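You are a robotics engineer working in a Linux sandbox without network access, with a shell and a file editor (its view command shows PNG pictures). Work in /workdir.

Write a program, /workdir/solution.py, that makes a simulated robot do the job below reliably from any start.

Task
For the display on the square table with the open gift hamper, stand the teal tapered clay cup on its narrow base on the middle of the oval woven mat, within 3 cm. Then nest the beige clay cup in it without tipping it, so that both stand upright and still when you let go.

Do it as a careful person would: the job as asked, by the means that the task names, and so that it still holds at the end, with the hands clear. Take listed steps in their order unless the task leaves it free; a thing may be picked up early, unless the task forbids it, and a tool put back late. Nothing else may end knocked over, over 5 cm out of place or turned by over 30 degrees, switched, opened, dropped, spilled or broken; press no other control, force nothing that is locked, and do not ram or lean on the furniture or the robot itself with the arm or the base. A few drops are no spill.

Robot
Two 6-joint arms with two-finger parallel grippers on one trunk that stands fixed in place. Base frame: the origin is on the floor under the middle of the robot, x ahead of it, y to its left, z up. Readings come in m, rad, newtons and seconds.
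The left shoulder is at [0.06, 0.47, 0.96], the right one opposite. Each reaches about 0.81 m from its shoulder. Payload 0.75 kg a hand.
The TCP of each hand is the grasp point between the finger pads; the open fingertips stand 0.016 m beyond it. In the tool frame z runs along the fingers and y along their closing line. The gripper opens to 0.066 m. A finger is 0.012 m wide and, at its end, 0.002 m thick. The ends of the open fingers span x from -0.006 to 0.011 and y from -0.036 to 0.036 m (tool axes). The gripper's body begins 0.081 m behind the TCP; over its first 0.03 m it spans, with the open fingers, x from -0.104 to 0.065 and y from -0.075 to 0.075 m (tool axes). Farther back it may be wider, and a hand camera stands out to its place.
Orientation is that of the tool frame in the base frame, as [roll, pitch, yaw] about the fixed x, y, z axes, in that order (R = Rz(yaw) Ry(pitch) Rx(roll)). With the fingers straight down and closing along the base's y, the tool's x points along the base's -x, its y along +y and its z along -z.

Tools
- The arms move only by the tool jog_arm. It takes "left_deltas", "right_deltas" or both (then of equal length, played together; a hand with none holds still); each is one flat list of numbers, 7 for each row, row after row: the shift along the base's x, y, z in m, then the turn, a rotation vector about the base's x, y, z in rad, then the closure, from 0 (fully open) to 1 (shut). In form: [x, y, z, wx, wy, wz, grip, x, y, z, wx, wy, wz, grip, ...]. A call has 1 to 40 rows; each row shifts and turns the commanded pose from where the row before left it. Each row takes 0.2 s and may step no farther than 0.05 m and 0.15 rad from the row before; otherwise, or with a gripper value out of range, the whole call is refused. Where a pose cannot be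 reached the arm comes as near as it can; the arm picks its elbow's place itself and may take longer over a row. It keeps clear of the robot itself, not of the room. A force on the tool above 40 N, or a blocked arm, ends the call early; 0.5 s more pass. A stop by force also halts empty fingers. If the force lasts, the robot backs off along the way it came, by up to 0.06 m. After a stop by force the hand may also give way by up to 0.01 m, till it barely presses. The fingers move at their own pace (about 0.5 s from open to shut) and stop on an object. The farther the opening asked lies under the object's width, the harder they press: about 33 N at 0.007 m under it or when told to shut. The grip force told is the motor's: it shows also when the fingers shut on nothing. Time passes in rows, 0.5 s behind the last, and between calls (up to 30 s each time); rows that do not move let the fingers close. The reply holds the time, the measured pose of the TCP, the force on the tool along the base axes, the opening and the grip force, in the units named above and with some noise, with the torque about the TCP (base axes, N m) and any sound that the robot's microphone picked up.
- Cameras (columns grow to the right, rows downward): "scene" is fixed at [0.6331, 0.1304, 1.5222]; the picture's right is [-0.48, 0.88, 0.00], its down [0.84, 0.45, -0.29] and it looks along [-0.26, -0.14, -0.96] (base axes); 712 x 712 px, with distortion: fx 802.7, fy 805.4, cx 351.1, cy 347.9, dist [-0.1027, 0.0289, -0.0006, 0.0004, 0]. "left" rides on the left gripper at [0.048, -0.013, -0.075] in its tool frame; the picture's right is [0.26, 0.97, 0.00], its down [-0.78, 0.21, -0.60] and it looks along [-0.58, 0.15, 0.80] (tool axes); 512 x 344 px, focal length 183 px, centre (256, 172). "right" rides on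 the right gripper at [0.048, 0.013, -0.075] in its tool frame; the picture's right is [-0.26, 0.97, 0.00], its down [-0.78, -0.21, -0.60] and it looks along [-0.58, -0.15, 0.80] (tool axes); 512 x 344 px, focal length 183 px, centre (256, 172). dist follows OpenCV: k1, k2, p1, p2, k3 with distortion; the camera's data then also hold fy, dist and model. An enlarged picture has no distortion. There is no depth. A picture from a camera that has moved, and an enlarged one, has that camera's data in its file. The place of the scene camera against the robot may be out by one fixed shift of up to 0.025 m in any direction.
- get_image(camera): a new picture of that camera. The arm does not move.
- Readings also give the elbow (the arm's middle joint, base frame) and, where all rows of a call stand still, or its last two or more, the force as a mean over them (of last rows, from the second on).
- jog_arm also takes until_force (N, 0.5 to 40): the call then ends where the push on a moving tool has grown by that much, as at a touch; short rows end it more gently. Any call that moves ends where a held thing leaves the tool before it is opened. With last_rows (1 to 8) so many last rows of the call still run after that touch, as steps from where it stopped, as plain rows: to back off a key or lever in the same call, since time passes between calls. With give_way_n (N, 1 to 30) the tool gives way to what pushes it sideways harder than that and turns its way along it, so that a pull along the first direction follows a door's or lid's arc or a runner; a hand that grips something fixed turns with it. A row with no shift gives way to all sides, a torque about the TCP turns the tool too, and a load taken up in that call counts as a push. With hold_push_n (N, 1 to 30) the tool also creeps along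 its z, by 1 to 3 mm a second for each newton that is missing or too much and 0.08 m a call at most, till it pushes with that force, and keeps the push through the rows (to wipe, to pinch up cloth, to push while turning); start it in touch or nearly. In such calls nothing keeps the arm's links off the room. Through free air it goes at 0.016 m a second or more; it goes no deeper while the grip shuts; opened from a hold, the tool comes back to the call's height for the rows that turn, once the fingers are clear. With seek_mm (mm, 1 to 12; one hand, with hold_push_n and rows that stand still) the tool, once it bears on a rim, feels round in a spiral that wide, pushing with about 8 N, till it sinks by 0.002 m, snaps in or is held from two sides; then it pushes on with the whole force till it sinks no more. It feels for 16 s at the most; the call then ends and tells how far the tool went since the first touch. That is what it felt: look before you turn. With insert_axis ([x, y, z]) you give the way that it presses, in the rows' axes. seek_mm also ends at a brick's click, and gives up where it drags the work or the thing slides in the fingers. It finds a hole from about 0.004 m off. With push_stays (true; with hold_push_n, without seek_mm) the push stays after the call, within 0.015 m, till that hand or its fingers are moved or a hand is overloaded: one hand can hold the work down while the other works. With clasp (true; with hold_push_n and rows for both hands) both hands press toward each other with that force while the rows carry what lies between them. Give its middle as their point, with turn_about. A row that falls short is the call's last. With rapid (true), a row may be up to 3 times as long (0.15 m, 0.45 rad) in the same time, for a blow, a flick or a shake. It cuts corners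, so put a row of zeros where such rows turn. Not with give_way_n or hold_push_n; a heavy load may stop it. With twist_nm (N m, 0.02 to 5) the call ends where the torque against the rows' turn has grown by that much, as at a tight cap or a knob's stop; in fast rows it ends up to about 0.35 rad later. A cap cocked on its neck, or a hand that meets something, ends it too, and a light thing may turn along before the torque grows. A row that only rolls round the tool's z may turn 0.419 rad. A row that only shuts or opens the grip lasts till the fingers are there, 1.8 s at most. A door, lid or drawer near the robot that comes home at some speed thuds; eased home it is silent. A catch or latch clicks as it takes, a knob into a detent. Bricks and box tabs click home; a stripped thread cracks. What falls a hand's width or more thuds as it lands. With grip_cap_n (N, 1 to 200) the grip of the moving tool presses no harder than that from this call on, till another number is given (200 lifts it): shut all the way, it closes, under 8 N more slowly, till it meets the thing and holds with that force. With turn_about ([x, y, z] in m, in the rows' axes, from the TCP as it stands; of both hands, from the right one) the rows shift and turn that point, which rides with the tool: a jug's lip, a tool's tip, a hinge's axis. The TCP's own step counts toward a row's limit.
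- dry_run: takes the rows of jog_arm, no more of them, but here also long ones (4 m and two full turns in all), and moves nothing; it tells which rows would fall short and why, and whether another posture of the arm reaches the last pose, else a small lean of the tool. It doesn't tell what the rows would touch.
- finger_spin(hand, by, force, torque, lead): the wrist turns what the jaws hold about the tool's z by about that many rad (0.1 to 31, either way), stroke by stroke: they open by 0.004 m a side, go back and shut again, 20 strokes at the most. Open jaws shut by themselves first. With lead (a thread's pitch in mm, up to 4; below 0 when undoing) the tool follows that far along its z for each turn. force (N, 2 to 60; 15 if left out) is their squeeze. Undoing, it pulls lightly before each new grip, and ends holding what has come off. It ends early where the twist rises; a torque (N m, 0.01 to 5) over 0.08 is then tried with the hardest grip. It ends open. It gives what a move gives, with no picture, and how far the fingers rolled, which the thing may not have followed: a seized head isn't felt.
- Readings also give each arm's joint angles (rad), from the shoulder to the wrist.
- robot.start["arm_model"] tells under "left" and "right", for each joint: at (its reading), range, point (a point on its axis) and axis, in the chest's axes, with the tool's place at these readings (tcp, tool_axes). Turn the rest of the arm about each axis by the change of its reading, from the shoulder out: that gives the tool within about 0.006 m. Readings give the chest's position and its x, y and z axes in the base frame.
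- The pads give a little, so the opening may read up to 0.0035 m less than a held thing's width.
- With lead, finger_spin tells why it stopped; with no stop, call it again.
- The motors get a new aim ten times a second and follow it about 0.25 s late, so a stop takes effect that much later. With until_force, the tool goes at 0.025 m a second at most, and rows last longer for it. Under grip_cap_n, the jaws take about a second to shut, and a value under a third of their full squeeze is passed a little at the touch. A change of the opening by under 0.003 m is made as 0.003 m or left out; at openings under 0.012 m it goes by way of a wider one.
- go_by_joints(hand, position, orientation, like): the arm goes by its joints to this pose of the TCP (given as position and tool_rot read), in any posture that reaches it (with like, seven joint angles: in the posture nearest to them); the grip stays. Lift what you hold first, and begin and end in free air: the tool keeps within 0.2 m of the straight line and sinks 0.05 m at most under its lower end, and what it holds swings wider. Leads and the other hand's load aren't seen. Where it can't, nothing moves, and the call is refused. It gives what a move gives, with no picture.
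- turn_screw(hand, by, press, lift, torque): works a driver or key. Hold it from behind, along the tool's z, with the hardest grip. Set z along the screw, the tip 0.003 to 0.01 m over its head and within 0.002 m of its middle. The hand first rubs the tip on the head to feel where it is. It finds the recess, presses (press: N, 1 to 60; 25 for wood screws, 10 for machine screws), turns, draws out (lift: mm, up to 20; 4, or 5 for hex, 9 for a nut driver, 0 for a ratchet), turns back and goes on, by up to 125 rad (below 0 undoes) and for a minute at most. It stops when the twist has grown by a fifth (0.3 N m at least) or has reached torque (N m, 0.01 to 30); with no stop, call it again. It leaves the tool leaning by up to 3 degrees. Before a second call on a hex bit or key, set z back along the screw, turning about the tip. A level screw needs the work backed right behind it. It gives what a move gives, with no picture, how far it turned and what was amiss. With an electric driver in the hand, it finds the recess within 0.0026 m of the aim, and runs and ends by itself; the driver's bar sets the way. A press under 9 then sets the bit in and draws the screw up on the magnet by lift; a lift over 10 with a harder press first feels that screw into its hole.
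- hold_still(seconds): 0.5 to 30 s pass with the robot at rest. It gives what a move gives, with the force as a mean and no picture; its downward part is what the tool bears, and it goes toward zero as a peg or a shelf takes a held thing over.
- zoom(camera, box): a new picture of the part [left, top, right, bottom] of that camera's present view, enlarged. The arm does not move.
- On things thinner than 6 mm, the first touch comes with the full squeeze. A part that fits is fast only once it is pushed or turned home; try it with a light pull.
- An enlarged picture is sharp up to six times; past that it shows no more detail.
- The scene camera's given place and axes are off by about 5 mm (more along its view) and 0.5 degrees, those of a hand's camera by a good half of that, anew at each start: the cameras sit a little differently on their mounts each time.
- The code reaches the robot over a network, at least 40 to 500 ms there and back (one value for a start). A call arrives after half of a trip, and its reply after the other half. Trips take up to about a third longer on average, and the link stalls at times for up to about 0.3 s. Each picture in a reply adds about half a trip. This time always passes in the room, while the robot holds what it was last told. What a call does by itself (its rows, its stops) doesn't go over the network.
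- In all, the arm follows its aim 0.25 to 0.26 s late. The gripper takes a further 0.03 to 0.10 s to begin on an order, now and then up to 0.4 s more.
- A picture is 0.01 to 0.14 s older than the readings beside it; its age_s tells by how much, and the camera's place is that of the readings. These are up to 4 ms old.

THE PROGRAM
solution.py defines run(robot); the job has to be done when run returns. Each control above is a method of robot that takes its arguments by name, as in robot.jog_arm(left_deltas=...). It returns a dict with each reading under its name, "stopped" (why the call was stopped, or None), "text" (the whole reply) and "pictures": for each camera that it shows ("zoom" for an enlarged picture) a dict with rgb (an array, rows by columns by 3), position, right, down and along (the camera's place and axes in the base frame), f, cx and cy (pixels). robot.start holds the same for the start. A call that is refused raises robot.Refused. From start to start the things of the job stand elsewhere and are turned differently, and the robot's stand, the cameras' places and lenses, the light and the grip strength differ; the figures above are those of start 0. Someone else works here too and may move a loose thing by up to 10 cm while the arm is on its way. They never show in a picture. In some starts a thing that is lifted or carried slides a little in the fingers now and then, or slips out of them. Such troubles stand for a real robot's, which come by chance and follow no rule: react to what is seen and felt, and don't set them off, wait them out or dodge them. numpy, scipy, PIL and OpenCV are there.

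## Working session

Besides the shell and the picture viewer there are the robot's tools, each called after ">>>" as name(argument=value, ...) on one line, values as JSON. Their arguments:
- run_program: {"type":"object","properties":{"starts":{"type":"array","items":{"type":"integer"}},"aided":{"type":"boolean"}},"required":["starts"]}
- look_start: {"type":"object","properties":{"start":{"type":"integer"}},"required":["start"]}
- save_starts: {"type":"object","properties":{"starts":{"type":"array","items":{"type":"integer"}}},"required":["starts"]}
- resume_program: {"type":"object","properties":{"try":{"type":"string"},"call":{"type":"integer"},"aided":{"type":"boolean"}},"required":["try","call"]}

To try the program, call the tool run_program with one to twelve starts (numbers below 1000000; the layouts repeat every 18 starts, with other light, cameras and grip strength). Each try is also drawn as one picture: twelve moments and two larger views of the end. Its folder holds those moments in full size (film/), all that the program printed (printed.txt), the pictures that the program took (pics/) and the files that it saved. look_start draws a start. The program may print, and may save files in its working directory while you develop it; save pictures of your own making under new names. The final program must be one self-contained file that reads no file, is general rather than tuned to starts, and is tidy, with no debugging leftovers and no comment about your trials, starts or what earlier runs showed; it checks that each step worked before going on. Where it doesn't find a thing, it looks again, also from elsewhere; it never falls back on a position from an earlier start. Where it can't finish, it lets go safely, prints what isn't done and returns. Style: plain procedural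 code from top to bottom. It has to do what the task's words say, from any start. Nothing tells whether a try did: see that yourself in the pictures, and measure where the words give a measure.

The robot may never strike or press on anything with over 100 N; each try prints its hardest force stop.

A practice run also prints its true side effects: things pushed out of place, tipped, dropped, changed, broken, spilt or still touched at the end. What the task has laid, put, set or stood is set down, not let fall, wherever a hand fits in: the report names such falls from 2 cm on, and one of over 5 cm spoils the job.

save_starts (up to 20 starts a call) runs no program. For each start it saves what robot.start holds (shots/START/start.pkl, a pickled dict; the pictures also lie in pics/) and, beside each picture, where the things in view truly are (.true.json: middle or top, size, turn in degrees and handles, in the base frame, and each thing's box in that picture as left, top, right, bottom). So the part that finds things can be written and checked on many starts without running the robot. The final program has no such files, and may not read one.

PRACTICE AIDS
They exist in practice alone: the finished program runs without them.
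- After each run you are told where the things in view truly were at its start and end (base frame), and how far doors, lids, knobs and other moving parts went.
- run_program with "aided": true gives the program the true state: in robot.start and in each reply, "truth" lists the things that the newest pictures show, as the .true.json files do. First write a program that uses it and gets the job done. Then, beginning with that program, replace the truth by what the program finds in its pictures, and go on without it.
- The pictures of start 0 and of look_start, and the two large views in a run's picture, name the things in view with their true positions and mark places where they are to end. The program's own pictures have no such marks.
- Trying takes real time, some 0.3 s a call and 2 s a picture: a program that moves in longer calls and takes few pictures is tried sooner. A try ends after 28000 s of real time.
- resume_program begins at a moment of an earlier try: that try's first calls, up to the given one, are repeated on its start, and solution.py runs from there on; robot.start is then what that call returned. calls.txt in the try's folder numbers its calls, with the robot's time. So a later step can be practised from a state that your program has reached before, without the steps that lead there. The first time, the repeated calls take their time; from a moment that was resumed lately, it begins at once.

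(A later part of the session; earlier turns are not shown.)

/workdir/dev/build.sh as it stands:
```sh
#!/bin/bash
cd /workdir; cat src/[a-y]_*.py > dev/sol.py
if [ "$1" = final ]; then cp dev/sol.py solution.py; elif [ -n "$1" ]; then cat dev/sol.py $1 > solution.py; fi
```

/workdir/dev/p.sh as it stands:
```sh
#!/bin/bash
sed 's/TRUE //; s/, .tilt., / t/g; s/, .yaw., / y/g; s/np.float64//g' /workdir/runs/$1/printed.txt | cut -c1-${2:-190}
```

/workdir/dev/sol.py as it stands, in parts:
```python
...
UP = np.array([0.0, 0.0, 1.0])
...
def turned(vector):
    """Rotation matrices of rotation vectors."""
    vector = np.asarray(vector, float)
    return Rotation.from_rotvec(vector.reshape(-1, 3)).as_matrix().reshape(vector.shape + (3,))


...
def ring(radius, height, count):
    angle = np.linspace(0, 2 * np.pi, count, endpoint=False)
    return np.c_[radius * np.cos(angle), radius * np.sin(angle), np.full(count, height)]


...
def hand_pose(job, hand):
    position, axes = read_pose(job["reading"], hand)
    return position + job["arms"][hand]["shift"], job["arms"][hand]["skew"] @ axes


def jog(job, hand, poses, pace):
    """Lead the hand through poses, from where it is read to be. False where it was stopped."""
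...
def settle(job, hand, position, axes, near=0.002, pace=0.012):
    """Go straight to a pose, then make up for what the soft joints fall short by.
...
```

```bash
cd /workdir && ls runs/008_start6 runs/008_start6/film && dev/p.sh 008_start6 210 | sed -n '/^#6[0-9]/,$p' | head -70; cat dev/x_nest.py
```

```text
runs/008_start6:
calls.txt
film
film.png
log.pkl
pics
printed.txt
solution.py

runs/008_start6/film:
00_0s.png
01_7s.png
02_27s.png
03_38s.png
04_50s.png
05_68s.png
06_70s.png
07_84s.png
08_95s.png
09_107s.png
10_124s.png
11_124s.png
#60 91.4s l 3 rows d=[-2. -2. 59.] -> [0.4332, 0.3846, 0.7364] err mm [ -1.9  -0.  -13.4] deg [-0.1  1.  -0. ] F [13.9, -1.7, -12.6] w 0.0050/33N 
#61 92.4s l 2 rows d=[ 2.  0. 13.] -> [0.4358, 0.3849, 0.7503] err mm [0.7 0.3 0.5] deg [0.  0.2 0.3] F [15.4, -1.4, -11.8] w 0.0050/33N 
#62 get_image left [([0.315, 0.491, 0.667] t0 y-125.0), ([0.468, 0.37, 0.721] t1 y70.0)]
    look turn [-0.5  0.1 -0. ] (95) => skew [-3.7  1.8  7.7] shift [24. -7. 10.]
    spot beige rim [0.4911 0.3621 0.7678] moved [ 0.9 -0.4 -0.3] tilt [0.2 0.8] spin -21 val 0.46 seen 0.45 sharp 0.92 tint 0.82
#63 95.2s l 8 rows d=[-85.  65.  40.] -> [0.354, 0.4473, 0.7968] err mm [ 3.7 -2.5  6.8] deg [-0.1 -0.4 -0.2] F [13.2, -1.1, -10.3] w 0.0050/32N 
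#64 96.0s l 1 rows d=[-4.  3. -7.] -> [0.3504, 0.4501, 0.7944] err mm [0.1 0.3 4.4] deg [-0.3 -0.5 -0.2] F [9.7, -1.1, -2.0] w 0.0050/33N 
#65 get_image left [([0.315, 0.491, 0.667] t0 y-125.0), ([0.384, 0.433, 0.766] t1 y70.0)]
    look turn [ 0.1 -0.5  0.1] (92) => skew [-3.6  1.3  7.8] shift [24. -7. 10.]
    spot beige rim [0.4053 0.427  0.8126] moved [-0.1 -0.  -0.3] tilt [-0.2 -0.8] spin -18 val 0.49 seen 0.46 sharp 1.16 tint 0.85
#66 98.8s l 8 rows d=[-77.  58.  -4.] -> [0.2741, 0.5065, 0.7897] err mm [ 0.3 -1.5 -0.6] deg [-0.5  0.4  0.2] F [14.1, 2.1, -10.3] w 0.0050/33N 
#67 get_image left [([0.315, 0.491, 0.667] t0 y-125.0), ([0.308, 0.489, 0.76] t1 y70.0)]
    look turn [ 0.4 -0.8 -0.1] (93) place [-6.  2. -4.] (44) => skew [-3.3  0.5  7.6] shift [18. -5.  6.]
    spot beige rim [0.3226 0.4853 0.804 ] moved [-0.2  0.1  0. ] tilt [-0.  -0.4] spin -15 val 0.49 seen 0.45 sharp 1.09 tint 0.86
#68 get_image left [([0.315, 0.491, 0.667] t0 y-125.0), ([0.308, 0.489, 0.76] t1 y70.0)]
    look turn [-0.1  0.2  0.2] (102) => skew [-3.3  0.8  7.9] shift [18. -5.  6.]
    spot beige rim [0.3226 0.4855 0.8041] moved [-0.2  0.1  0.2] tilt [-0.2 -0.1] spin -14 val 0.48 seen 0.45 sharp 1.06 tint 0.84
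    spot teal rim [0.329  0.4836 0.7058] moved [ 0.1 -1.3 -1.2] tilt [0.  0.2] spin 9 val 0.39 seen 0.55 sharp 0.78 tint 0.42
#69 101.3s l 1 rows d=[ 6. -2. -3.] -> [0.2761, 0.5057, 0.7899] err mm [-4.4  1.1  3.3] deg [ 0.3 -0.3  0.1] F [-9.7, -2.6, 1.7] w 0.0050/33N 
#70 102.1s l 1 rows d=[ 4. -1. -3.] -> [0.2814, 0.5052, 0.7876] err mm [0.9 0.6 1. ] deg [ 0.3 -0.4  0. ] F [-9.9, -1.4, 4.4] w 0.0050/33N 
#71 get_image left [([0.315, 0.491, 0.667] t0 y-125.0), ([0.316, 0.488, 0.758] t1 y70.0)]
    look turn [-0.6 -0.9  0.8] (91) => skew [-4.  -0.1  8.6] shift [18. -5.  6.]
    spot beige rim [0.3295 0.4849 0.8028] moved [-0.4  0.3  0.2] tilt [-0.4 -1.4] spin -8 val 0.51 seen 0.45 sharp 1.11 tint 0.85
    spot teal NONE
#72 104.0s l 2 rows d=[ -1.  -1. -21.] -> [0.2803, 0.5035, 0.7673] err mm [-0.4 -0.4  0.9] deg [-0.1 -0.1 -0.1] F [-10.9, -1.1, 6.5] w 0.0050/33N 
#73 get_image left [([0.315, 0.491, 0.667] t0 y-125.0), ([0.313, 0.488, 0.736] t1 y70.0)]
    look turn [ 1.3  1.6 -1.7] (71) => skew [-2.5  1.5  7. ] shift [18. -5.  6.]
    spot beige rim [0.3283 0.4821 0.7806] moved [-0.  0. -0.] tilt [1.1 1.5] spin -10 val 0.54 seen 0.45 sharp 1.13 tint 0.83
    spot teal NONE
#74 106.1s l 2 rows d=[  1.   1. -21.] -> [0.2852, 0.5046, 0.747] err mm [ 4.  -0.2  0.5] deg [-0.  -0.2 -0.1] F [-3.2, -1.7, 6.3] w 0.0050/33N 
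#75 106.9s l 1 rows d=[-4.  0. -1.] -> [0.2854, 0.5066, 0.7468] err mm [4.2 1.8 0.3] deg [ 0.2 -0.6  0.3] F [5.3, 0.3, 4.1] w 0.0050/33N 
#76 107.7s l 1 rows d=[-4. -2. -0.] -> [0.281, 0.5057, 0.746] err mm [-0.2  0.9 -0.5] deg [ 0.2 -0.   0.2] F [5.2, 2.1, 1.2] w 0.0050/33N 
#77 get_image left [([0.315, 0.491, 0.667] t0 y-124.0), ([0.315, 0.491, 0.716] t0 y71.0)]
    look turn [ 0.6 -0.2  0.6] (78) => skew [-2.   1.3  7.6] shift [18. -5.  6.]
#78 108.7s l 1 rows d=[ 0. -1. -5.] -> [0.2781, 0.5041, 0.7422] err mm [-3.1 -0.7  0.7] deg [-0.3  0.2 -0.2] F [-4.3, -1.2, 9.1] w 0.0050/33N 
#79 get_image left [([0.314, 0.49, 0.668] t2 y-124.0), ([0.312, 0.488, 0.713] t1 y70.0)]
    look turn [-0.3 -1.1  1.3] (98) => skew [-2.4  0.2  8.9] shift [18. -5.  6.]
#80 109.9s l 2 rows d=[ 3.  1. -6.] -> [0.2823, 0.5067, 0.7399] err mm [1.1 1.9 3.4] deg [ 0.1 -0.7  0.4] F [-15.0, 1.5, 28.1] w 0.0050/33N 
#81 get_image left [([0.315, 0.491, 0.667] t0 y-125.0), ([0.315, 0.49, 0.711] t3 y68.0)]
    look turn [-1.2  0.3 -0.6] (86) => skew [-3.5  0.7  8.3] shift [18. -5.  6.]
#82 111.1s l 2 rows d=[-1. -2. -8.] -> [0.2833, 0.5063, 0.7376] err mm [2.1 1.5 6.1] deg [-0.6 -0.4  0.2] F [2.7, 0.3, -5.7] w 0.0050/32N stopped in row 2 (left hand): the force on the tool passed its limit at 
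#83 get_image left [([0.316, 0.49, 0.667] t0 y-126.0), ([0.316, 0.49, 0.712] t3 y67.0)]
    look turn [-0.8 -1.2  2.1] (76) => skew [-4.4 -0.5 10.4] shift [18. -5.  6.]
#84 112.5s l 3 rows d=[ -2.  -1. -10.] -> [0.2847, 0.5066, 0.7367] err mm [3.5 1.8 9.2] deg [ 0.1 -1.4  0.5] F [-10.7, 2.2, 31.1] w 0.0052/33N 
#85 get_image left [([0.316, 0.49, 0.667] t0 y-127.0), ([0.316, 0.49, 0.711] t3 y66.0)]
    look turn [ 2.4  1.3 -1.9] (82) => skew [-1.9  0.7  8.5] shift [18. -5.  6.]
#86 113.9s l 2 rows d=[0. 0. 0.] -> [0.2809, 0.5054, 0.7315] err mm [-3.8 -1.2 -5.2] deg [-0.1  1.1 -0.5] F [-8.5, 0.0, 8.2] w 0.0302/0N 
#87 115.3s l 4 rows d=[ 4.  1. 55.] -> [0.28, 0.5043, 0.7788] err mm [-4.7 -2.3 -7.9] deg [-0.4  1.6 -0.7] F [-0.5, -0.8, -12.1] w 0.0302/0N 
#88 116.5s l 2 rows d=[0. 0. 0.] -> [0.282, 0.5054, 0.7798] err mm [2.  1.1 1. ] deg [ 0.2 -0.6  0.1] F [6.1, 1.6, -11.1] w 0.0442/0N 
#89 get_image left [([0.316, 0.49, 0.667] t0 y-127.0), ([0.316, 0.49, 0.712] t3 y65.0)]
    look turn [-1.4 -0.3 -0.1] (131) => skew [-3.3  0.5  8.4] shift [18. -5.  6.]
    spot beige rim [0.3299 0.4882 0.7571] moved [ 0.9  4.6 11.2] tilt [-1.6 -0.6] spin -5 val 0.66 seen 0.82 sharp 1.00 tint 0.87
#90 123.6s l 29 rows d=[-146. -322.  201.] -> [0.1424, 0.1888, 0.9735] err mm [ 6.   5.1 -7.3] deg [3.4 0.  0.1] F [0.4, 0.0, -10.3] w 0.0442/0N 
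#91 get_image scene [([0.316, 0.49, 0.667] t0 y-127.0), ([0.316, 0.49, 0.712] t3 y65.0)]
cpu 18.0

np.set_printoptions(suppress=True, linewidth=200, precision=4)
def run(robot):
    job = {"robot": robot, "reading": robot.start, "closure": {"left": 0.5, "right": 1.0}}
    hand = "right"
    def truth():
        t = [t for t in robot.get_image(camera="right")["truth"] if t["name"] == "clay cup"]
        t.sort(key=lambda t: t["centre"][2])
        return t
    def say(tag):
        a, b = truth()
        d = np.subtract(b["centre"], a["centre"])
        print("%-10s rel mm %s tilt teal %s beige %s yaw diff %.0f" % (tag, (1000 * d).round(), a["tilt"], b["tilt"], (b["yaw"] - a["yaw"]) % 180), job["reading"]["right_grip_width"], a["centre"])
        return d
    def spin(by):
        p, R = hand_pose(job, hand)
        c = p - WALL_RADIUS * unit(R[:, 1] * [1, 1, 0])
        T = turned(UP * by)
        jog(job, hand, [(c + T @ (p - c), T @ R)], 0.02)
    for cycle in range(10):
        if cycle: spin(-0.33)
        R = hand_pose(job, hand)[1]
        for rise in (0.07, 0.06, 0.054, 0.05, 0.047, 0.044, 0.041, 0.038, 0.035, 0.032):
            d = say("  at")
            p, _ = hand_pose(job, hand)
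            step = np.array([-d[0], -d[1], min(0, rise - d[2])]) if rise > 0.049 else np.array([0, 0, -0.003])
            jog(job, hand, [(p + step, R)], 0.008)
            if rise < 0.05 and p[2] - hand_pose(job, hand)[0][2] < 0.0008: break
        say("contact")
        set_fingers(job, hand, 0.03)
        say("RELEASED")
        spin(0.33)
        say("  turned")
        set_fingers(job, hand, 0.0)
        p, R = hand_pose(job, hand)
        jog(job, hand, [(p + 0.055 * UP, R)], 0.015)
```

View /workdir/start0/pics/000_scene.png

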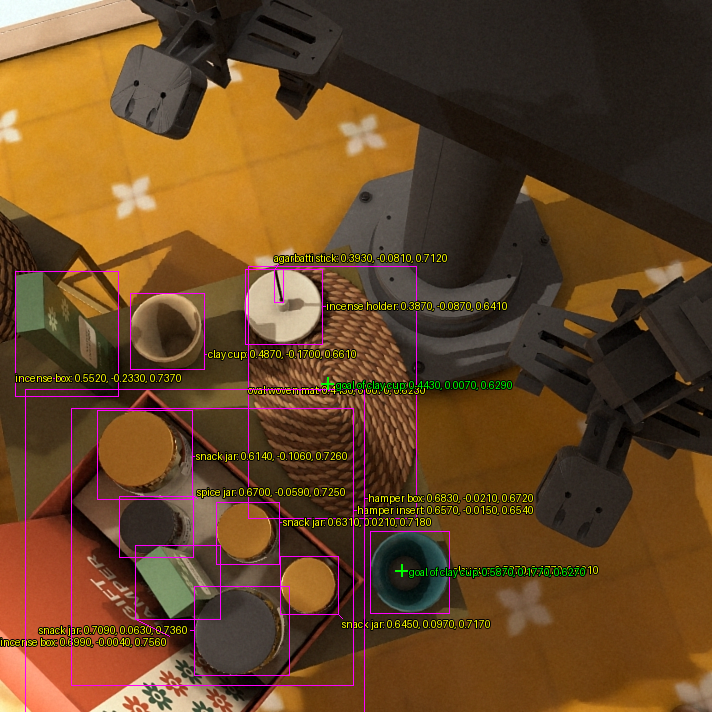

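```bash
cd /workdir && cat > dev/x_nest2.py <<'EOF'

np.set_printoptions(suppress=True, linewidth=200, precision=4)
def run(robot):
    hand = "left"
    job = {"robot": robot, "reading": robot.start, "arms": {hand: {"shift": np.zeros(3), "skew": turned(np.radians([-3.3, 0.8, 7.8])), "closure": 1.0}}}
    def truth():
        t = [t for t in robot.get_image(camera=hand)["truth"] if t["name"] == "clay cup"]
        t.sort(key=lambda t: t["centre"][2])
        return t
    def say(tag, quiet=False):
        a, b = truth()
        d = np.subtract(b["centre"], a["centre"])
        if not quiet: print("%-10s rel mm %s tilt teal %s beige %s yaw diff %.0f" % (tag, (1000 * d).round(), a["tilt"], b["tilt"], (b["yaw"] - a["yaw"]) % 360), job["reading"]["left_grip_width"], a["centre"], job["reading"]["left_contact_force"], job["reading"]["left_position"])
        return d
    p, R = hand_pose(job, hand)
    off = R.T @ (np.array([0.3226, 0.4853, 0.804]) - (p + [0.018, -0.005, 0.006]))
    print(off, job["reading"]["left_joint angles"])
    def spun(p, R, by):
        c = p + R @ off
        T = turned(UP * by)
        return c + T @ (p - c), T @ R
    for cycle in range(12):
        if cycle:
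            by = 0.35 if cycle < 6 else (-2.1 if cycle == 6 else -0.35)
            n = 1 + int(abs(by) / 0.14)
            p = hand_pose(job, hand)[0]
            poses = [spun(p, R, by * (k + 1) / n) for k in range(n)]
            jog(job, hand, poses, 0.03)
            R = poses[-1][1]
        for rise in (0.068, 0.06, 0.054, 0.051, 0.048, 0.044, 0.041, 0.038, 0.035, 0.032):
            d = say("  at", rise > 0.05)
            p, _ = hand_pose(job, hand)
            step = np.array([-d[0], -d[1], min(0, rise - d[2])]) if rise > 0.049 else np.array([0, 0, -0.003])
            jog(job, hand, [(p + step, R)], 0.008)
            if rise < 0.05 and p[2] - hand_pose(job, hand)[0][2] < 0.0012: break
        d = say("CONTACT")
        if d[2] > 0.039:
            p, R0 = hand_pose(job, hand)
            jog(job, hand, [spun(p, R0, a) for a in (0.07, 0.14, 0.07, 0, -0.07, -0.14, -0.07, 0)], 0.03)
            d = say("twisted")
        if d[2] > 0.039:
            p, R0 = hand_pose(job, hand)
            jog(job, hand, [(p + q, R0) for q in list(ring(0.004, 0, 8)) * 2 + [np.zeros(3)]], 0.03)
            d = say("circled")
        p, _ = hand_pose(job, hand)
        jog(job, hand, [(p + 0.05 * UP, R)], 0.015)
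        print(job["reading"]["left_joint angles"])
EOF
dev/build.sh dev/x_nest2.py
```

```text
(no output)
```

>>> resume_program(try="runs/008_start6", call=66, aided=true)

```text
start 6: the program ran to its end; ended at 288 s after 231 calls; force stops 3, the hardest at 40 N; side effects: chai cup is still touched; picture: runs/009_start6/film.png
truly, at the start (base frame, m): clay cup middle [0.3, 0.709, 0.661], turned -90.0 degrees; oval woven mat middle [0.318, 0.487, 0.623], turned -90.0 degrees; clay cup middle [0.468, 0.373, 0.661], turned 66.0 degrees; agarbatti stick middle [0.345, 0.39, 0.712], turned -90.0 degrees; incense box middle [0.565, 0.394, 0.737], turned -98.0 degrees; snack jar middle [0.519, 0.528, 0.726], turned -101.0 degrees; incense holder middle [0.345, 0.381, 0.641], turned -90.0 degrees; snack jar middle [0.441, 0.629, 0.718], turned -117.0 degrees; spice jar middle [0.526, 0.601, 0.725], turned -109.0 degrees; incense box middle [0.507, 0.66, 0.756], turned -70.0 degrees; snack jar middle [0.397, 0.694, 0.717], turned -125.0 degrees; snack jar middle [0.467, 0.715, 0.736], turned -133.0 degrees; hamper lid middle [0.584, 0.686, 0.763], turned -57.0 degrees; hamper insert middle [0.485, 0.622, 0.654], turned -57.0 degrees; hamper box middle [0.508, 0.637, 0.672], turned -57.0 degrees
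truly, at the end (base frame, m): clay cup middle [0.306, 0.447, 0.67], turned 128.0 degrees; oval woven mat middle [0.321, 0.486, 0.623], turned -90.0 degrees; clay cup middle [0.301, 0.444, 0.703], turned -52.0 degrees; agarbatti stick middle [0.343, 0.388, 0.712], turned -90.0 degrees; incense holder middle [0.347, 0.379, 0.641], turned -90.0 degrees; snack jar middle [0.441, 0.629, 0.718], turned -117.0 degrees; snack jar middle [0.519, 0.528, 0.726], turned -101.0 degrees; hamper insert middle [0.485, 0.622, 0.654], turned -57.0 degrees; snack jar middle [0.397, 0.694, 0.717], turned -125.0 degrees; spice jar middle [0.526, 0.601, 0.725], turned -109.0 degrees; incense box middle [0.565, 0.394, 0.737], turned -98.0 degrees; hamper box middle [0.508, 0.637, 0.672], turned -57.0 degrees; display table middle [0.472, 0.547, 0.31], turned -90.0 degrees; incense box middle [0.507, 0.66, 0.756], turned -70.0 degrees; snack jar middle [0.467, 0.715, 0.736], turned -133.0 degrees; hamper lid middle [0.584, 0.686, 0.763], turned -57.0 degrees
 1.4] [0.3012, 0.4919, 0.7511]
[-0.096, 0.204, 0.0, 2.435, 0.024, 0.644, -3.056]
  at       rel mm [  1. -10.  79.] tilt teal 0 beige 4 yaw diff 211 0.0038 [0.308, 0.466, 0.667] [-1.0, 1.2, 6.0] [0.304, 0.4871, 0.7756]
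CONTACT    rel mm [  1. -12.  78.] tilt teal 0 beige 4 yaw diff 210 0.0038 [0.308, 0.466, 0.667] [-4.0, 1.0, 4.7] [0.3049, 0.485, 0.7745]
twisted    rel mm [ -2. -12.  74.] tilt teal 1 beige 5 yaw diff 215 0.0038 [0.309, 0.464, 0.668] [-3.6, -0.2, 2.6] [0.3026, 0.4823, 0.7727]
circled    rel mm [ -2. -12.  73.] tilt teal 2 beige 5 yaw diff 216 0.0038 [0.308, 0.463, 0.668] [-1.4, -0.9, 1.3] [0.301, 0.4813, 0.772]
[-0.01, 0.215, 0.0, 2.435, -0.07, 0.628, -3.061]
  at       rel mm [ -4. -15.  76.] tilt teal 4 beige 6 yaw diff 207 0.0037 [0.308, 0.461, 0.669] [3.2, 0.7, 5.8] [0.3057, 0.4755, 0.7774]
  at       rel mm [ -5. -16.  75.] tilt teal 5 beige 6 yaw diff 206 0.0037 [0.307, 0.46, 0.669] [0.0, 0.6, 4.3] [0.3051, 0.4737, 0.7758]
CONTACT    rel mm [ -4. -16.  72.] tilt teal 7 beige 7 yaw diff 204 0.0037 [0.306, 0.459, 0.67] [0.4, 1.7, 3.6] [0.3055, 0.4711, 0.7747]
twisted    rel mm [ -7. -16.  70.] tilt teal 8 beige 8 yaw diff 201 0.0037 [0.306, 0.458, 0.67] [-0.2, 0.8, 5.9] [0.3054, 0.4695, 0.7736]
circled    rel mm [ -9. -16.  67.] tilt teal 10 beige 8 yaw diff 200 0.0037 [0.304, 0.457, 0.671] [-5.0, -0.7, 3.1] [0.3015, 0.4683, 0.7711]
[0.117, 0.237, 0.0, 2.449, -0.243, 0.571, -3.047]
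  at       rel mm [-11.  -9.  39.] tilt teal 19 beige 13 yaw diff 178 0.0037 [0.297, 0.453, 0.672] [4.8, -1.0, 10.3] [0.3031, 0.4599, 0.7459]
  at       rel mm [-11.  -8.  36.] tilt teal 20 beige 12 yaw diff 180 0.0037 [0.297, 0.451, 0.672] [3.7, 0.8, 19.3] [0.3038, 0.4575, 0.7426]
  at       rel mm [-11.  -7.  35.] tilt teal 19 beige 11 yaw diff 181 0.0037 [0.297, 0.45, 0.672] [4.5, 1.1, 34.0] [0.3054, 0.4564, 0.7414]
  at       rel mm [-10.  -7.  35.] tilt teal 18 beige 11 yaw diff 181 0.0037 [0.297, 0.449, 0.672] [0.7, 2.3, 5.5] [0.3058, 0.4552, 0.7388]
CONTACT    rel mm [-9. -7. 35.] tilt teal 18 beige 11 yaw diff 181 0.0036 [0.297, 0.448, 0.672] [-6.9, 5.0, 21.8] [0.3069, 0.454, 0.7384]
[0.223, 0.342, 0.0, 2.517, -0.651, 0.325, -3.056]
  at       rel mm [-5. -3. 33.] tilt teal 10 beige 9 yaw diff 180 0.0048 [0.304, 0.447, 0.67] [-1.6, -1.9, 8.7] [0.3226, 0.45, 0.7336]
CONTACT    rel mm [-5. -3. 33.] tilt teal 10 beige 10 yaw diff 181 0.0047 [0.306, 0.447, 0.67] [-4.2, -1.3, 22.9] [0.3249, 0.4486, 0.7334]
[0.225, 0.372, 0.0, 2.513, -0.946, 0.239, -3.065]
```

```bash
cd /workdir && cut -c1-170 runs/009_start6/printed.txt | head -70
```

```text
[ 0.0002  0.0352 -0.0056] [-0.269, 0.086, 0.0, 2.574, 0.215, 0.532, -2.693]
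  at       rel mm [ 0.  0. 50.] tilt teal 0 beige 0 yaw diff 196 0.005 [0.315, 0.491, 0.667] [-9.2, -0.8, 7.7] [0.281, 0.506, 0.748]
  at       rel mm [ 0.  0. 48.] tilt teal 0 beige 0 yaw diff 196 0.005 [0.315, 0.491, 0.667] [-7.8, -1.8, 8.0] [0.2815, 0.506, 0.7458]
  at       rel mm [ 0.  0. 44.] tilt teal 0 beige 0 yaw diff 195 0.005 [0.315, 0.491, 0.668] [-8.1, -2.6, 7.4] [0.2817, 0.5055, 0.7427]
CONTACT    rel mm [ 1.  1. 45.] tilt teal 0 beige 1 yaw diff 195 0.005 [0.315, 0.491, 0.667] [-9.5, -1.1, 18.7] [0.2821, 0.5062, 0.7415]
twisted    rel mm [ 1.  0. 45.] tilt teal 0 beige 2 yaw diff 194 0.005 [0.319, 0.491, 0.667] [2.5, 4.2, 13.4] [0.287, 0.5072, 0.7403]
circled    rel mm [ 0.  0. 45.] tilt teal 0 beige 2 yaw diff 195 0.005 [0.32, 0.491, 0.667] [-3.7, -1.7, 8.6] [0.2868, 0.5063, 0.7403]
[-0.257, 0.141, 0.0, 2.543, 0.22, 0.539, -2.69]
  at       rel mm [-3.  1. 52.] tilt teal 0 beige 1 yaw diff 216 0.0049 [0.317, 0.491, 0.667] [-9.9, -2.7, 6.8] [0.2768, 0.4954, 0.7492]
  at       rel mm [ 1.  3. 50.] tilt teal 0 beige 1 yaw diff 216 0.0049 [0.317, 0.491, 0.668] [-1.8, -1.7, 6.5] [0.28, 0.4964, 0.7472]
  at       rel mm [-1.  2. 45.] tilt teal 1 beige 1 yaw diff 216 0.0049 [0.317, 0.491, 0.668] [-10.5, -4.3, 5.6] [0.2782, 0.4959, 0.7431]
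  at       rel mm [-1.  2. 43.] tilt teal 1 beige 1 yaw diff 216 0.0049 [0.317, 0.491, 0.668] [-8.0, -2.4, 7.5] [0.2783, 0.4955, 0.7406]
  at       rel mm [-1.  2. 40.] tilt teal 2 beige 1 yaw diff 216 0.0049 [0.316, 0.492, 0.668] [-9.9, -1.3, 6.7] [0.2776, 0.4959, 0.7379]
  at       rel mm [ 1.  2. 37.] tilt teal 3 beige 1 yaw diff 217 0.0049 [0.317, 0.493, 0.668] [-4.0, -0.1, 5.5] [0.2796, 0.4964, 0.7351]
CONTACT    rel mm [-1.  2. 35.] tilt teal 2 beige 1 yaw diff 216 0.0049 [0.317, 0.492, 0.668] [-9.9, -4.0, 6.5] [0.2784, 0.4955, 0.7324]
[-0.23, 0.134, 0.0, 2.606, 0.309, 0.419, -2.405]
  at       rel mm [-2.  0. 50.] tilt teal 1 beige 2 yaw diff 236 0.0049 [0.311, 0.492, 0.668] [-8.8, 0.4, 6.4] [0.2715, 0.4821, 0.7485]
  at       rel mm [-1.  1. 48.] tilt teal 1 beige 1 yaw diff 236 0.0049 [0.311, 0.492, 0.668] [-8.3, 0.0, 5.2] [0.2725, 0.4826, 0.7459]
  at       rel mm [ 0.  0. 45.] tilt teal 0 beige 1 yaw diff 236 0.0049 [0.311, 0.492, 0.668] [-8.4, -2.9, 5.7] [0.2722, 0.4814, 0.7432]
  at       rel mm [ 0.  0. 45.] tilt teal 0 beige 2 yaw diff 236 0.0049 [0.313, 0.492, 0.667] [-9.6, -1.6, 12.6] [0.2744, 0.4814, 0.7413]
CONTACT    rel mm [ 0.  0. 45.] tilt teal 0 beige 3 yaw diff 236 0.0049 [0.313, 0.492, 0.667] [-17.0, -0.7, 18.9] [0.2744, 0.4816, 0.7405]
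twisted    rel mm [ 0.  0. 45.] tilt teal 0 beige 3 yaw diff 236 0.0049 [0.316, 0.492, 0.667] [-5.7, 1.9, 12.2] [0.2774, 0.4826, 0.7396]
circled    rel mm [ 0.  0. 45.] tilt teal 0 beige 4 yaw diff 236 0.0049 [0.317, 0.492, 0.667] [-6.2, -3.5, 10.5] [0.2777, 0.4824, 0.7392]
[-0.161, 0.07, 0.0, 2.672, 0.319, 0.36, -1.991]
  at       rel mm [-2.  0. 51.] tilt teal 0 beige 3 yaw diff 258 0.0048 [0.313, 0.492, 0.667] [-0.3, 1.8, 1.8] [0.2782, 0.4706, 0.7477]
  at       rel mm [-2.  0. 47.] tilt teal 1 beige 3 yaw diff 257 0.0048 [0.313, 0.492, 0.668] [-1.1, 1.1, 2.4] [0.2775, 0.4703, 0.7446]
  at       rel mm [ 2.  0. 46.] tilt teal 0 beige 3 yaw diff 257 0.0048 [0.313, 0.492, 0.667] [1.8, 0.8, 1.0] [0.28, 0.47, 0.7423]
  at       rel mm [-1.  0. 41.] tilt teal 1 beige 3 yaw diff 257 0.0048 [0.313, 0.492, 0.668] [-3.3, -1.0, 2.8] [0.2779, 0.4695, 0.7384]
  at       rel mm [ 0.  0. 38.] tilt teal 1 beige 3 yaw diff 255 0.0048 [0.312, 0.492, 0.668] [-3.8, -0.8, 2.3] [0.2769, 0.4695, 0.7358]
  at       rel mm [ 0. -1. 37.] tilt teal 0 beige 3 yaw diff 252 0.0048 [0.312, 0.493, 0.667] [-6.6, -1.4, 4.3] [0.2759, 0.4703, 0.7339]
CONTACT    rel mm [ 0. -1. 37.] tilt teal 0 beige 3 yaw diff 252 0.0048 [0.312, 0.493, 0.667] [-5.2, -1.2, 3.5] [0.276, 0.4702, 0.7338]
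[-0.059, 0.304, 0.0, 2.702, 1.681, 0.063, -2.925]
  at       rel mm [ 0.  0. 35.] tilt teal 0 beige 2 yaw diff 252 0.0047 [0.306, 0.495, 0.668] [0.9, 0.2, -1.7] [0.2786, 0.4641, 0.7345]
CONTACT    rel mm [ 0.  0. 36.] tilt teal 0 beige 3 yaw diff 252 0.0047 [0.306, 0.495, 0.667] [0.6, -0.8, -1.3] [0.2789, 0.4641, 0.7345]
[0.089, 0.059, 0.0, 2.826, 0.651, -0.127, -1.351]
  at       rel mm [ 1. -1. 52.] tilt teal 0 beige 5 yaw diff 268 0.0046 [0.302, 0.513, 0.667] [-8.8, -1.1, 5.3] [0.2853, 0.4746, 0.749]
  at       rel mm [ 0. -1. 47.] tilt teal 0 beige 4 yaw diff 269 0.0046 [0.301, 0.513, 0.668] [-8.2, 2.2, 4.6] [0.2851, 0.4742, 0.7451]
  at       rel mm [-1. -1. 45.] tilt teal 1 beige 4 yaw diff 268 0.0046 [0.301, 0.513, 0.668] [-11.5, 2.6, 7.5] [0.285, 0.4748, 0.7428]
  at       rel mm [ 0.  0. 45.] tilt teal 0 beige 4 yaw diff 268 0.0047 [0.302, 0.513, 0.667] [-13.3, 1.9, 11.5] [0.2873, 0.4745, 0.7413]
CONTACT    rel mm [ 1.  0. 45.] tilt teal 0 beige 4 yaw diff 269 0.0047 [0.302, 0.513, 0.667] [-16.3, -0.4, 17.8] [0.2881, 0.4737, 0.7409]
twisted    rel mm [ 0.  0. 45.] tilt teal 1 beige 5 yaw diff 269 0.0047 [0.306, 0.514, 0.667] [-9.2, 2.7, 12.0] [0.2907, 0.4746, 0.7396]
circled    rel mm [ 0. -1. 44.] tilt teal 1 beige 5 yaw diff 268 0.0046 [0.307, 0.515, 0.668] [-7.9, -0.3, 11.5] [0.2916, 0.4744, 0.7393]
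[0.038, 0.286, 0.0, 2.693, 1.103, -0.08, -1.581]
  at       rel mm [ 0. -1. 49.] tilt teal 0 beige 2 yaw diff 240 0.0043 [0.308, 0.468, 0.667] [-10.6, -2.7, 5.5] [0.2837, 0.4926, 0.7439]
  at       rel mm [ 0.  0. 45.] tilt teal 0 beige 2 yaw diff 241 0.0043 [0.308, 0.468, 0.668] [-10.2, -1.7, 6.3] [0.2838, 0.493, 0.7412]
  at       rel mm [ 0.  0. 44.] tilt teal 0 beige 2 yaw diff 241 0.0043 [0.309, 0.468, 0.667] [-6.4, -0.3, 14.3] [0.2851, 0.4932, 0.7392]
CONTACT    rel mm [ 0.  0. 44.] tilt teal 1 beige 2 yaw diff 241 0.0042 [0.309, 0.468, 0.667] [-8.7, 0.3, 24.3] [0.2858, 0.4938, 0.7388]
twisted    rel mm [ 1.  0. 44.] tilt teal 1 beige 3 yaw diff 242 0.0042 [0.311, 0.468, 0.667] [2.9, 3.9, 19.2] [0.2901, 0.495, 0.7375]
circled    rel mm [ 0.  0. 44.] tilt teal 0 beige 3 yaw diff 242 0.004 [0.312, 0.467, 0.667] [-4.2, -2.9, 12.3] [0.2888, 0.4929, 0.7364]
[-0.18, 0.178, 0.0, 2.506, 0.162, 0.574, -2.908]
  at       rel mm [-1. -3. 58.] tilt teal 0 beige 3 yaw diff 224 0.0038 [0.309, 0.467, 0.667] [-10.8, 0.7, 7.0] [0.296, 0.4955, 0.7535]
CONTACT    rel mm [-1. -4. 57.] tilt teal 0 beige 3 yaw diff 224 0.0038 [0.309, 0.467, 0.667] [-10.2, 0.3, 7.3] [0.2964, 0.4943, 0.7526]
twisted    rel mm [-1. -4. 56.] tilt teal 0 beige 3 yaw diff 220 0.0038 [0.309, 0.467, 0.667] [-10.7, -1.5, 3.4] [0.2995, 0.4935, 0.7517]
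circled    rel mm [ 2. -5. 54.] tilt teal 0 beige 3 yaw diff 218 0.0038 [0.308, 0.466, 0.668] [-4.6, -2.7, 1.4] [0.3012, 0.4919, 0.7511]
[-0.096, 0.204, 0.0, 2.435, 0.024, 0.644, -3.056]
  at       rel mm [  1. -10.  79.] tilt teal 0 beige 4 yaw diff 211 0.0038 [0.308, 0.466, 0.667] [-1.0, 1.2, 6.0] [0.304, 0.4871, 0.7756]
CONTACT    rel mm [  1. -12.  78.] tilt teal 0 beige 4 yaw diff 210 0.0038 [0.308, 0.466, 0.667] [-4.0, 1.0, 4.7] [0.3049, 0.485, 0.7745]
twisted    rel mm [ -2. -12.  74.] tilt teal 1 beige 5 yaw diff 215 0.0038 [0.309, 0.464, 0.668] [-3.6, -0.2, 2.6] [0.3026, 0.4823, 0.7727]
circled    rel mm [ -2. -12.  73.] tilt teal 2 beige 5 yaw diff 216 0.0038 [0.308, 0.463, 0.668] [-1.4, -0.9, 1.3] [0.301, 0.4813, 0.772]
[-0.01, 0.215, 0.0, 2.435, -0.07, 0.628, -3.061]
  at       rel mm [ -4. -15.  76.] tilt teal 4 beige 6 yaw diff 207 0.0037 [0.308, 0.461, 0.669] [3.2, 0.7, 5.8] [0.3057, 0.4755, 0.7774]
  at       rel mm [ -5. -16.  75.] tilt teal 5 beige 6 yaw diff 206 0.0037 [0.307, 0.46, 0.669] [0.0, 0.6, 4.3] [0.3051, 0.4737, 0.7758]
CONTACT    rel mm [ -4. -16.  72.] tilt teal 7 beige 7 yaw diff 204 0.0037 [0.306, 0.459, 0.67] [0.4, 1.7, 3.6] [0.3055, 0.4711, 0.7747]
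twisted    rel mm [ -7. -16.  70.] tilt teal 8 beige 8 yaw diff 201 0.0037 [0.306, 0.458, 0.67] [-0.2, 0.8, 5.9] [0.3054, 0.4695, 0.7736]
circled    rel mm [ -9. -16.  67.] tilt teal 10 beige 8 yaw diff 200 0.0037 [0.304, 0.457, 0.671] [-5.0, -0.7, 3.1] [0.3015, 0.4683, 0.7711]
[0.117, 0.237, 0.0, 2.449, -0.243, 0.571, -3.047]
  at       rel mm [-11.  -9.  39.] tilt teal 19 beige 13 yaw diff 178 0.0037 [0.297, 0.453, 0.672] [4.8, -1.0, 10.3] [0.3031, 0.4599, 0.7459]
  at       rel mm [-11.  -8.  36.] tilt teal 20 beige 12 yaw diff 180 0.0037 [0.297, 0.451, 0.672] [3.7, 0.8, 19.3] [0.3038, 0.4575, 0.7426]
  at       rel mm [-11.  -7.  35.] tilt teal 19 beige 11 yaw diff 181 0.0037 [0.297, 0.45, 0.672] [4.5, 1.1, 34.0] [0.3054, 0.4564, 0.7414]
  at       rel mm [-10.  -7.  35.] tilt teal 18 beige 11 yaw diff 181 0.0037 [0.297, 0.449, 0.672] [0.7, 2.3, 5.5] [0.3058, 0.4552, 0.7388]
```

```bash
cd /workdir && cat > dev/x_nest3.py <<'EOF'

np.set_printoptions(suppress=True, linewidth=200, precision=4)
def run(robot):
    hand = "left"
    job = {"robot": robot, "reading": robot.start, "arms": {hand: {"shift": np.zeros(3), "skew": turned(np.radians([-3.3, 0.8, 7.8])), "closure": 1.0}}}
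    def truth():
        t = [t for t in robot.get_image(camera=hand)["truth"] if t["name"] == "clay cup"]
        t.sort(key=lambda t: t["centre"][2])
        return t
    def say(tag, quiet=False):
        a, b = truth()
        d = np.subtract(b["centre"], a["centre"])
        if not quiet: print("%-8s rel %s tilt %s %s yaw %.0f" % (tag, (1000 * d).round(), a["tilt"], b["tilt"], (b["yaw"] - a["yaw"]) % 360), job["reading"]["left_grip_width"], a["centre"], job["reading"]["left_contact_force"], job["reading"]["left_position"], (job["reading"]["stopped"] or "")[:20])
        return d
    p, R0 = hand_pose(job, hand)
    off = R0.T @ (np.array([0.3226, 0.4853, 0.804]) - (p + [0.018, -0.005, 0.006]))
    d = say("start")
    teal = p + R0 @ off - d
    for k, deg in enumerate((0, 3, 6, 9, 12, 15, 18, 21, 24, 27, 30, 33)):
        R = turned(UP * np.radians(deg)) @ R0
        settle(job, hand, teal + 0.075 * UP - R @ off, R, 0.004)
        d = say("high", True)
        p, Rn = hand_pose(job, hand)
        teal[:2] = (p + Rn @ off - d)[:2]
        settle(job, hand, teal + 0.054 * UP - R @ off, R, 0.003)
        say("before")
        f = (3, 5)[k % 2]
        job["reading"] = robot.jog_arm(left_deltas=[0, 0, -0.0012, 0, 0, 0, 1] * 22, until_force=f)
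        if k < 2: print(job["reading"]["text"][:420])
        say("  F%d" % f)
        p, Rn = hand_pose(job, hand)
        settle(job, hand, p + 0.03 * UP, Rn, 0.008)
EOF
dev/build.sh dev/x_nest3.py
```

```text
(no output)
```

>>> resume_program(try="runs/008_start6", call=66, aided=true)

```text
start 6: the program ran to its end; ended at 183 s after 96 calls; force stops 0; side effects: chai cup is still touched; picture: runs/010_start6/film.png
truly, at the start (base frame, m): clay cup middle [0.3, 0.709, 0.661], turned -90.0 degrees; oval woven mat middle [0.318, 0.487, 0.623], turned -90.0 degrees; clay cup middle [0.468, 0.373, 0.661], turned 66.0 degrees; agarbatti stick middle [0.345, 0.39, 0.712], turned -90.0 degrees; incense box middle [0.565, 0.394, 0.737], turned -98.0 degrees; snack jar middle [0.519, 0.528, 0.726], turned -101.0 degrees; incense holder middle [0.345, 0.381, 0.641], turned -90.0 degrees; snack jar middle [0.441, 0.629, 0.718], turned -117.0 degrees; spice jar middle [0.526, 0.601, 0.725], turned -109.0 degrees; incense box middle [0.507, 0.66, 0.756], turned -70.0 degrees; snack jar middle [0.397, 0.694, 0.717], turned -125.0 degrees; snack jar middle [0.467, 0.715, 0.736], turned -133.0 degrees; hamper lid middle [0.584, 0.686, 0.763], turned -57.0 degrees; hamper insert middle [0.485, 0.622, 0.654], turned -57.0 degrees; hamper box middle [0.508, 0.637, 0.672], turned -57.0 degrees
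truly, at the end (base frame, m): clay cup middle [0.324, 0.494, 0.667], turned -114.0 degrees; oval woven mat middle [0.318, 0.487, 0.623], turned -90.0 degrees; clay cup middle [0.321, 0.493, 0.735], turned 104.0 degrees; incense holder middle [0.345, 0.381, 0.641], turned -90.0 degrees; snack jar middle [0.441, 0.629, 0.718], turned -117.0 degrees; snack jar middle [0.397, 0.694, 0.717], turned -125.0 degrees; snack jar middle [0.519, 0.528, 0.726], turned -101.0 degrees; hamper insert middle [0.485, 0.622, 0.654], turned -57.0 degrees; spice jar middle [0.526, 0.601, 0.725], turned -109.0 degrees; incense box middle [0.507, 0.66, 0.756], turned -70.0 degrees; hamper box middle [0.508, 0.637, 0.672], turned -57.0 degrees; snack jar middle [0.467, 0.715, 0.736], turned -133.0 degrees; incense box middle [0.565, 0.394, 0.737], turned -98.0 degrees; display table middle [0.472, 0.547, 0.31], turned -90.0 degrees; hamper lid middle [0.584, 0.686, 0.763], turned -57.0 degrees
ow 9 (le
before   rel [-1.  2. 53.] tilt 0 1 yaw 202 0.005 [0.315, 0.492, 0.667] [6.0, 0.5, 6.1] [0.2784, 0.5048, 0.7505] 
  F3     rel [ 0.  1. 44.] tilt 1 1 yaw 202 0.005 [0.314, 0.493, 0.668] [1.4, 0.9, 0.1] [0.2776, 0.5043, 0.7421] stopped in row 9 (le
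before   rel [ 2.  1. 53.] tilt 0 1 yaw 205 0.005 [0.314, 0.492, 0.667] [6.0, 1.1, 5.7] [0.2792, 0.5022, 0.7502] 
  F5     rel [ 1.  1. 44.] tilt 0 1 yaw 205 0.005 [0.314, 0.492, 0.667] [1.1, 0.4, 1.6] [0.2782, 0.5015, 0.7409] stopped in row 10 (l
before   rel [ 0.  1. 54.] tilt 0 1 yaw 209 0.005 [0.314, 0.492, 0.667] [5.6, 0.5, 6.2] [0.2771, 0.5006, 0.7507] 
  F3     rel [-1.  0. 43.] tilt 2 0 yaw 209 0.005 [0.312, 0.492, 0.668] [0.9, 0.9, -2.9] [0.2733, 0.4997, 0.7407] stopped in row 9 (le
before   rel [ 1.  1. 54.] tilt 0 1 yaw 212 0.005 [0.314, 0.492, 0.667] [-4.5, -2.4, 6.2] [0.2778, 0.4986, 0.7506] 
  F5     rel [ 0.  0. 34.] tilt 0 1 yaw 216 0.005 [0.312, 0.493, 0.667] [-2.7, -1.6, 0.0] [0.2744, 0.4982, 0.7312] stopped in row 18 (l
before   rel [-6.  0. 53.] tilt 2 1 yaw 216 0.005 [0.323, 0.494, 0.668] [1.1, -0.3, 7.4] [0.279, 0.4973, 0.7507] 
  F3     rel [-6.  0. 41.] tilt 7 0 yaw 216 0.005 [0.32, 0.494, 0.67] [-0.6, -1.3, -5.7] [0.2758, 0.497, 0.7411] stopped in row 9 (le
before   rel [ 1.  0. 53.] tilt 0 1 yaw 219 0.005 [0.325, 0.494, 0.667] [-9.4, -2.6, 7.5] [0.2873, 0.4962, 0.75] 
  F5     rel [ 0.  1. 34.] tilt 1 1 yaw 216 0.005 [0.325, 0.494, 0.667] [-3.6, -1.5, 0.3] [0.2865, 0.496, 0.7311] stopped in row 19 (l
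before   rel [ 0.  1. 34.] tilt 1 1 yaw 216 0.005 [0.324, 0.494, 0.686] [5.0, 0.7, 5.4] [0.2861, 0.4945, 0.7499] 
  F3     rel [-1.  2. 49.] tilt 0 1 yaw 216 0.005 [0.325, 0.492, 0.668] [2.5, 0.6, -3.1] [0.285, 0.4941, 0.7465] stopped in row 5 (le
before   rel [ 2.  2. 54.] tilt 0 1 yaw 219 0.005 [0.325, 0.492, 0.667] [-1.6, -0.3, 2.8] [0.2891, 0.4915, 0.7511] 
  F5     rel [-2.  1. 36.] tilt 2 1 yaw 217 0.005 [0.324, 0.493, 0.668] [-2.2, -0.3, -3.4] [0.284, 0.4913, 0.735] stopped in row 14 (l
before   rel [ 0.  3. 53.] tilt 0 0 yaw 219 0.005 [0.324, 0.493, 0.667] [2.6, -1.3, 2.6] [0.2857, 0.4911, 0.7503] 
  F3     rel [-2.  2. 49.] tilt 0 1 yaw 219 0.005 [0.324, 0.493, 0.667] [9.2, 1.1, -4.8] [0.2839, 0.4905, 0.7465] stopped in row 4 (le
before   rel [ 1.  2. 54.] tilt 0 1 yaw 219 0.005 [0.324, 0.494, 0.667] [3.4, -0.1, 2.9] [0.287, 0.4895, 0.7508] 
  F5     rel [ 0.  0. 41.] tilt 1 1 yaw 219 0.005 [0.323, 0.495, 0.668] [2.0, 1.6, -2.2] [0.2842, 0.4889, 0.739] stopped in row 11 (l
```

```bash
cd /workdir && cut -c1-420 runs/010_start6/printed.txt | head -22
```

```text
start    rel [-7. -2. 93.] tilt 0 1 yaw 195 0.005 [0.315, 0.491, 0.667] [13.2, 3.4, -9.8] [0.2741, 0.5066, 0.7895] 
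before   rel [ 0.  1. 54.] tilt 0 0 yaw 196 0.005 [0.315, 0.491, 0.667] [-10.1, -1.8, 6.6] [0.281, 0.5068, 0.7512] 
clock: 104.5
left_position: [0.2817, 0.5063, 0.7423]
left_tool_rot: [3.077, 0.094, 0.903]
left_contact_force: [-1.5, 0.3, -1.1]
left_torque: [0.01, -0.4, 0.04]
left_grip_width: 0.005
left_grasp_force: 33.1
left_joint angles: [-0.258, 0.304, 0.0, 2.552, 0.328, 0.34, -2.808]
left_elbow: [0.2021, 0.507, 1.229]
right_position: [0.1375, -0.183, 0.9897]
right_tool_rot: [3.115, 0.072, -1.834]
right_contact_force: [-0.1, 1.0
  F3     rel [ 0.  0. 44.] tilt 1 0 yaw 196 0.005 [0.315, 0.492, 0.668] [-1.5, 0.3, -1.1] [0.2817, 0.5063, 0.7423] stopped in row 9 (le
before   rel [ 2.  2. 53.] tilt 1 1 yaw 198 0.005 [0.315, 0.492, 0.668] [2.9, 0.3, 5.8] [0.282, 0.5073, 0.7507] 
clock: 110.5
left_position: [0.2805, 0.5062, 0.7422]
left_tool_rot: [3.067, 0.099, 0.958]
left_contact_force: [3.3, -0.3, 1.6]
left_torque: [-0.02, 0.03, -0.1]
left_grip_width: 0.005
```

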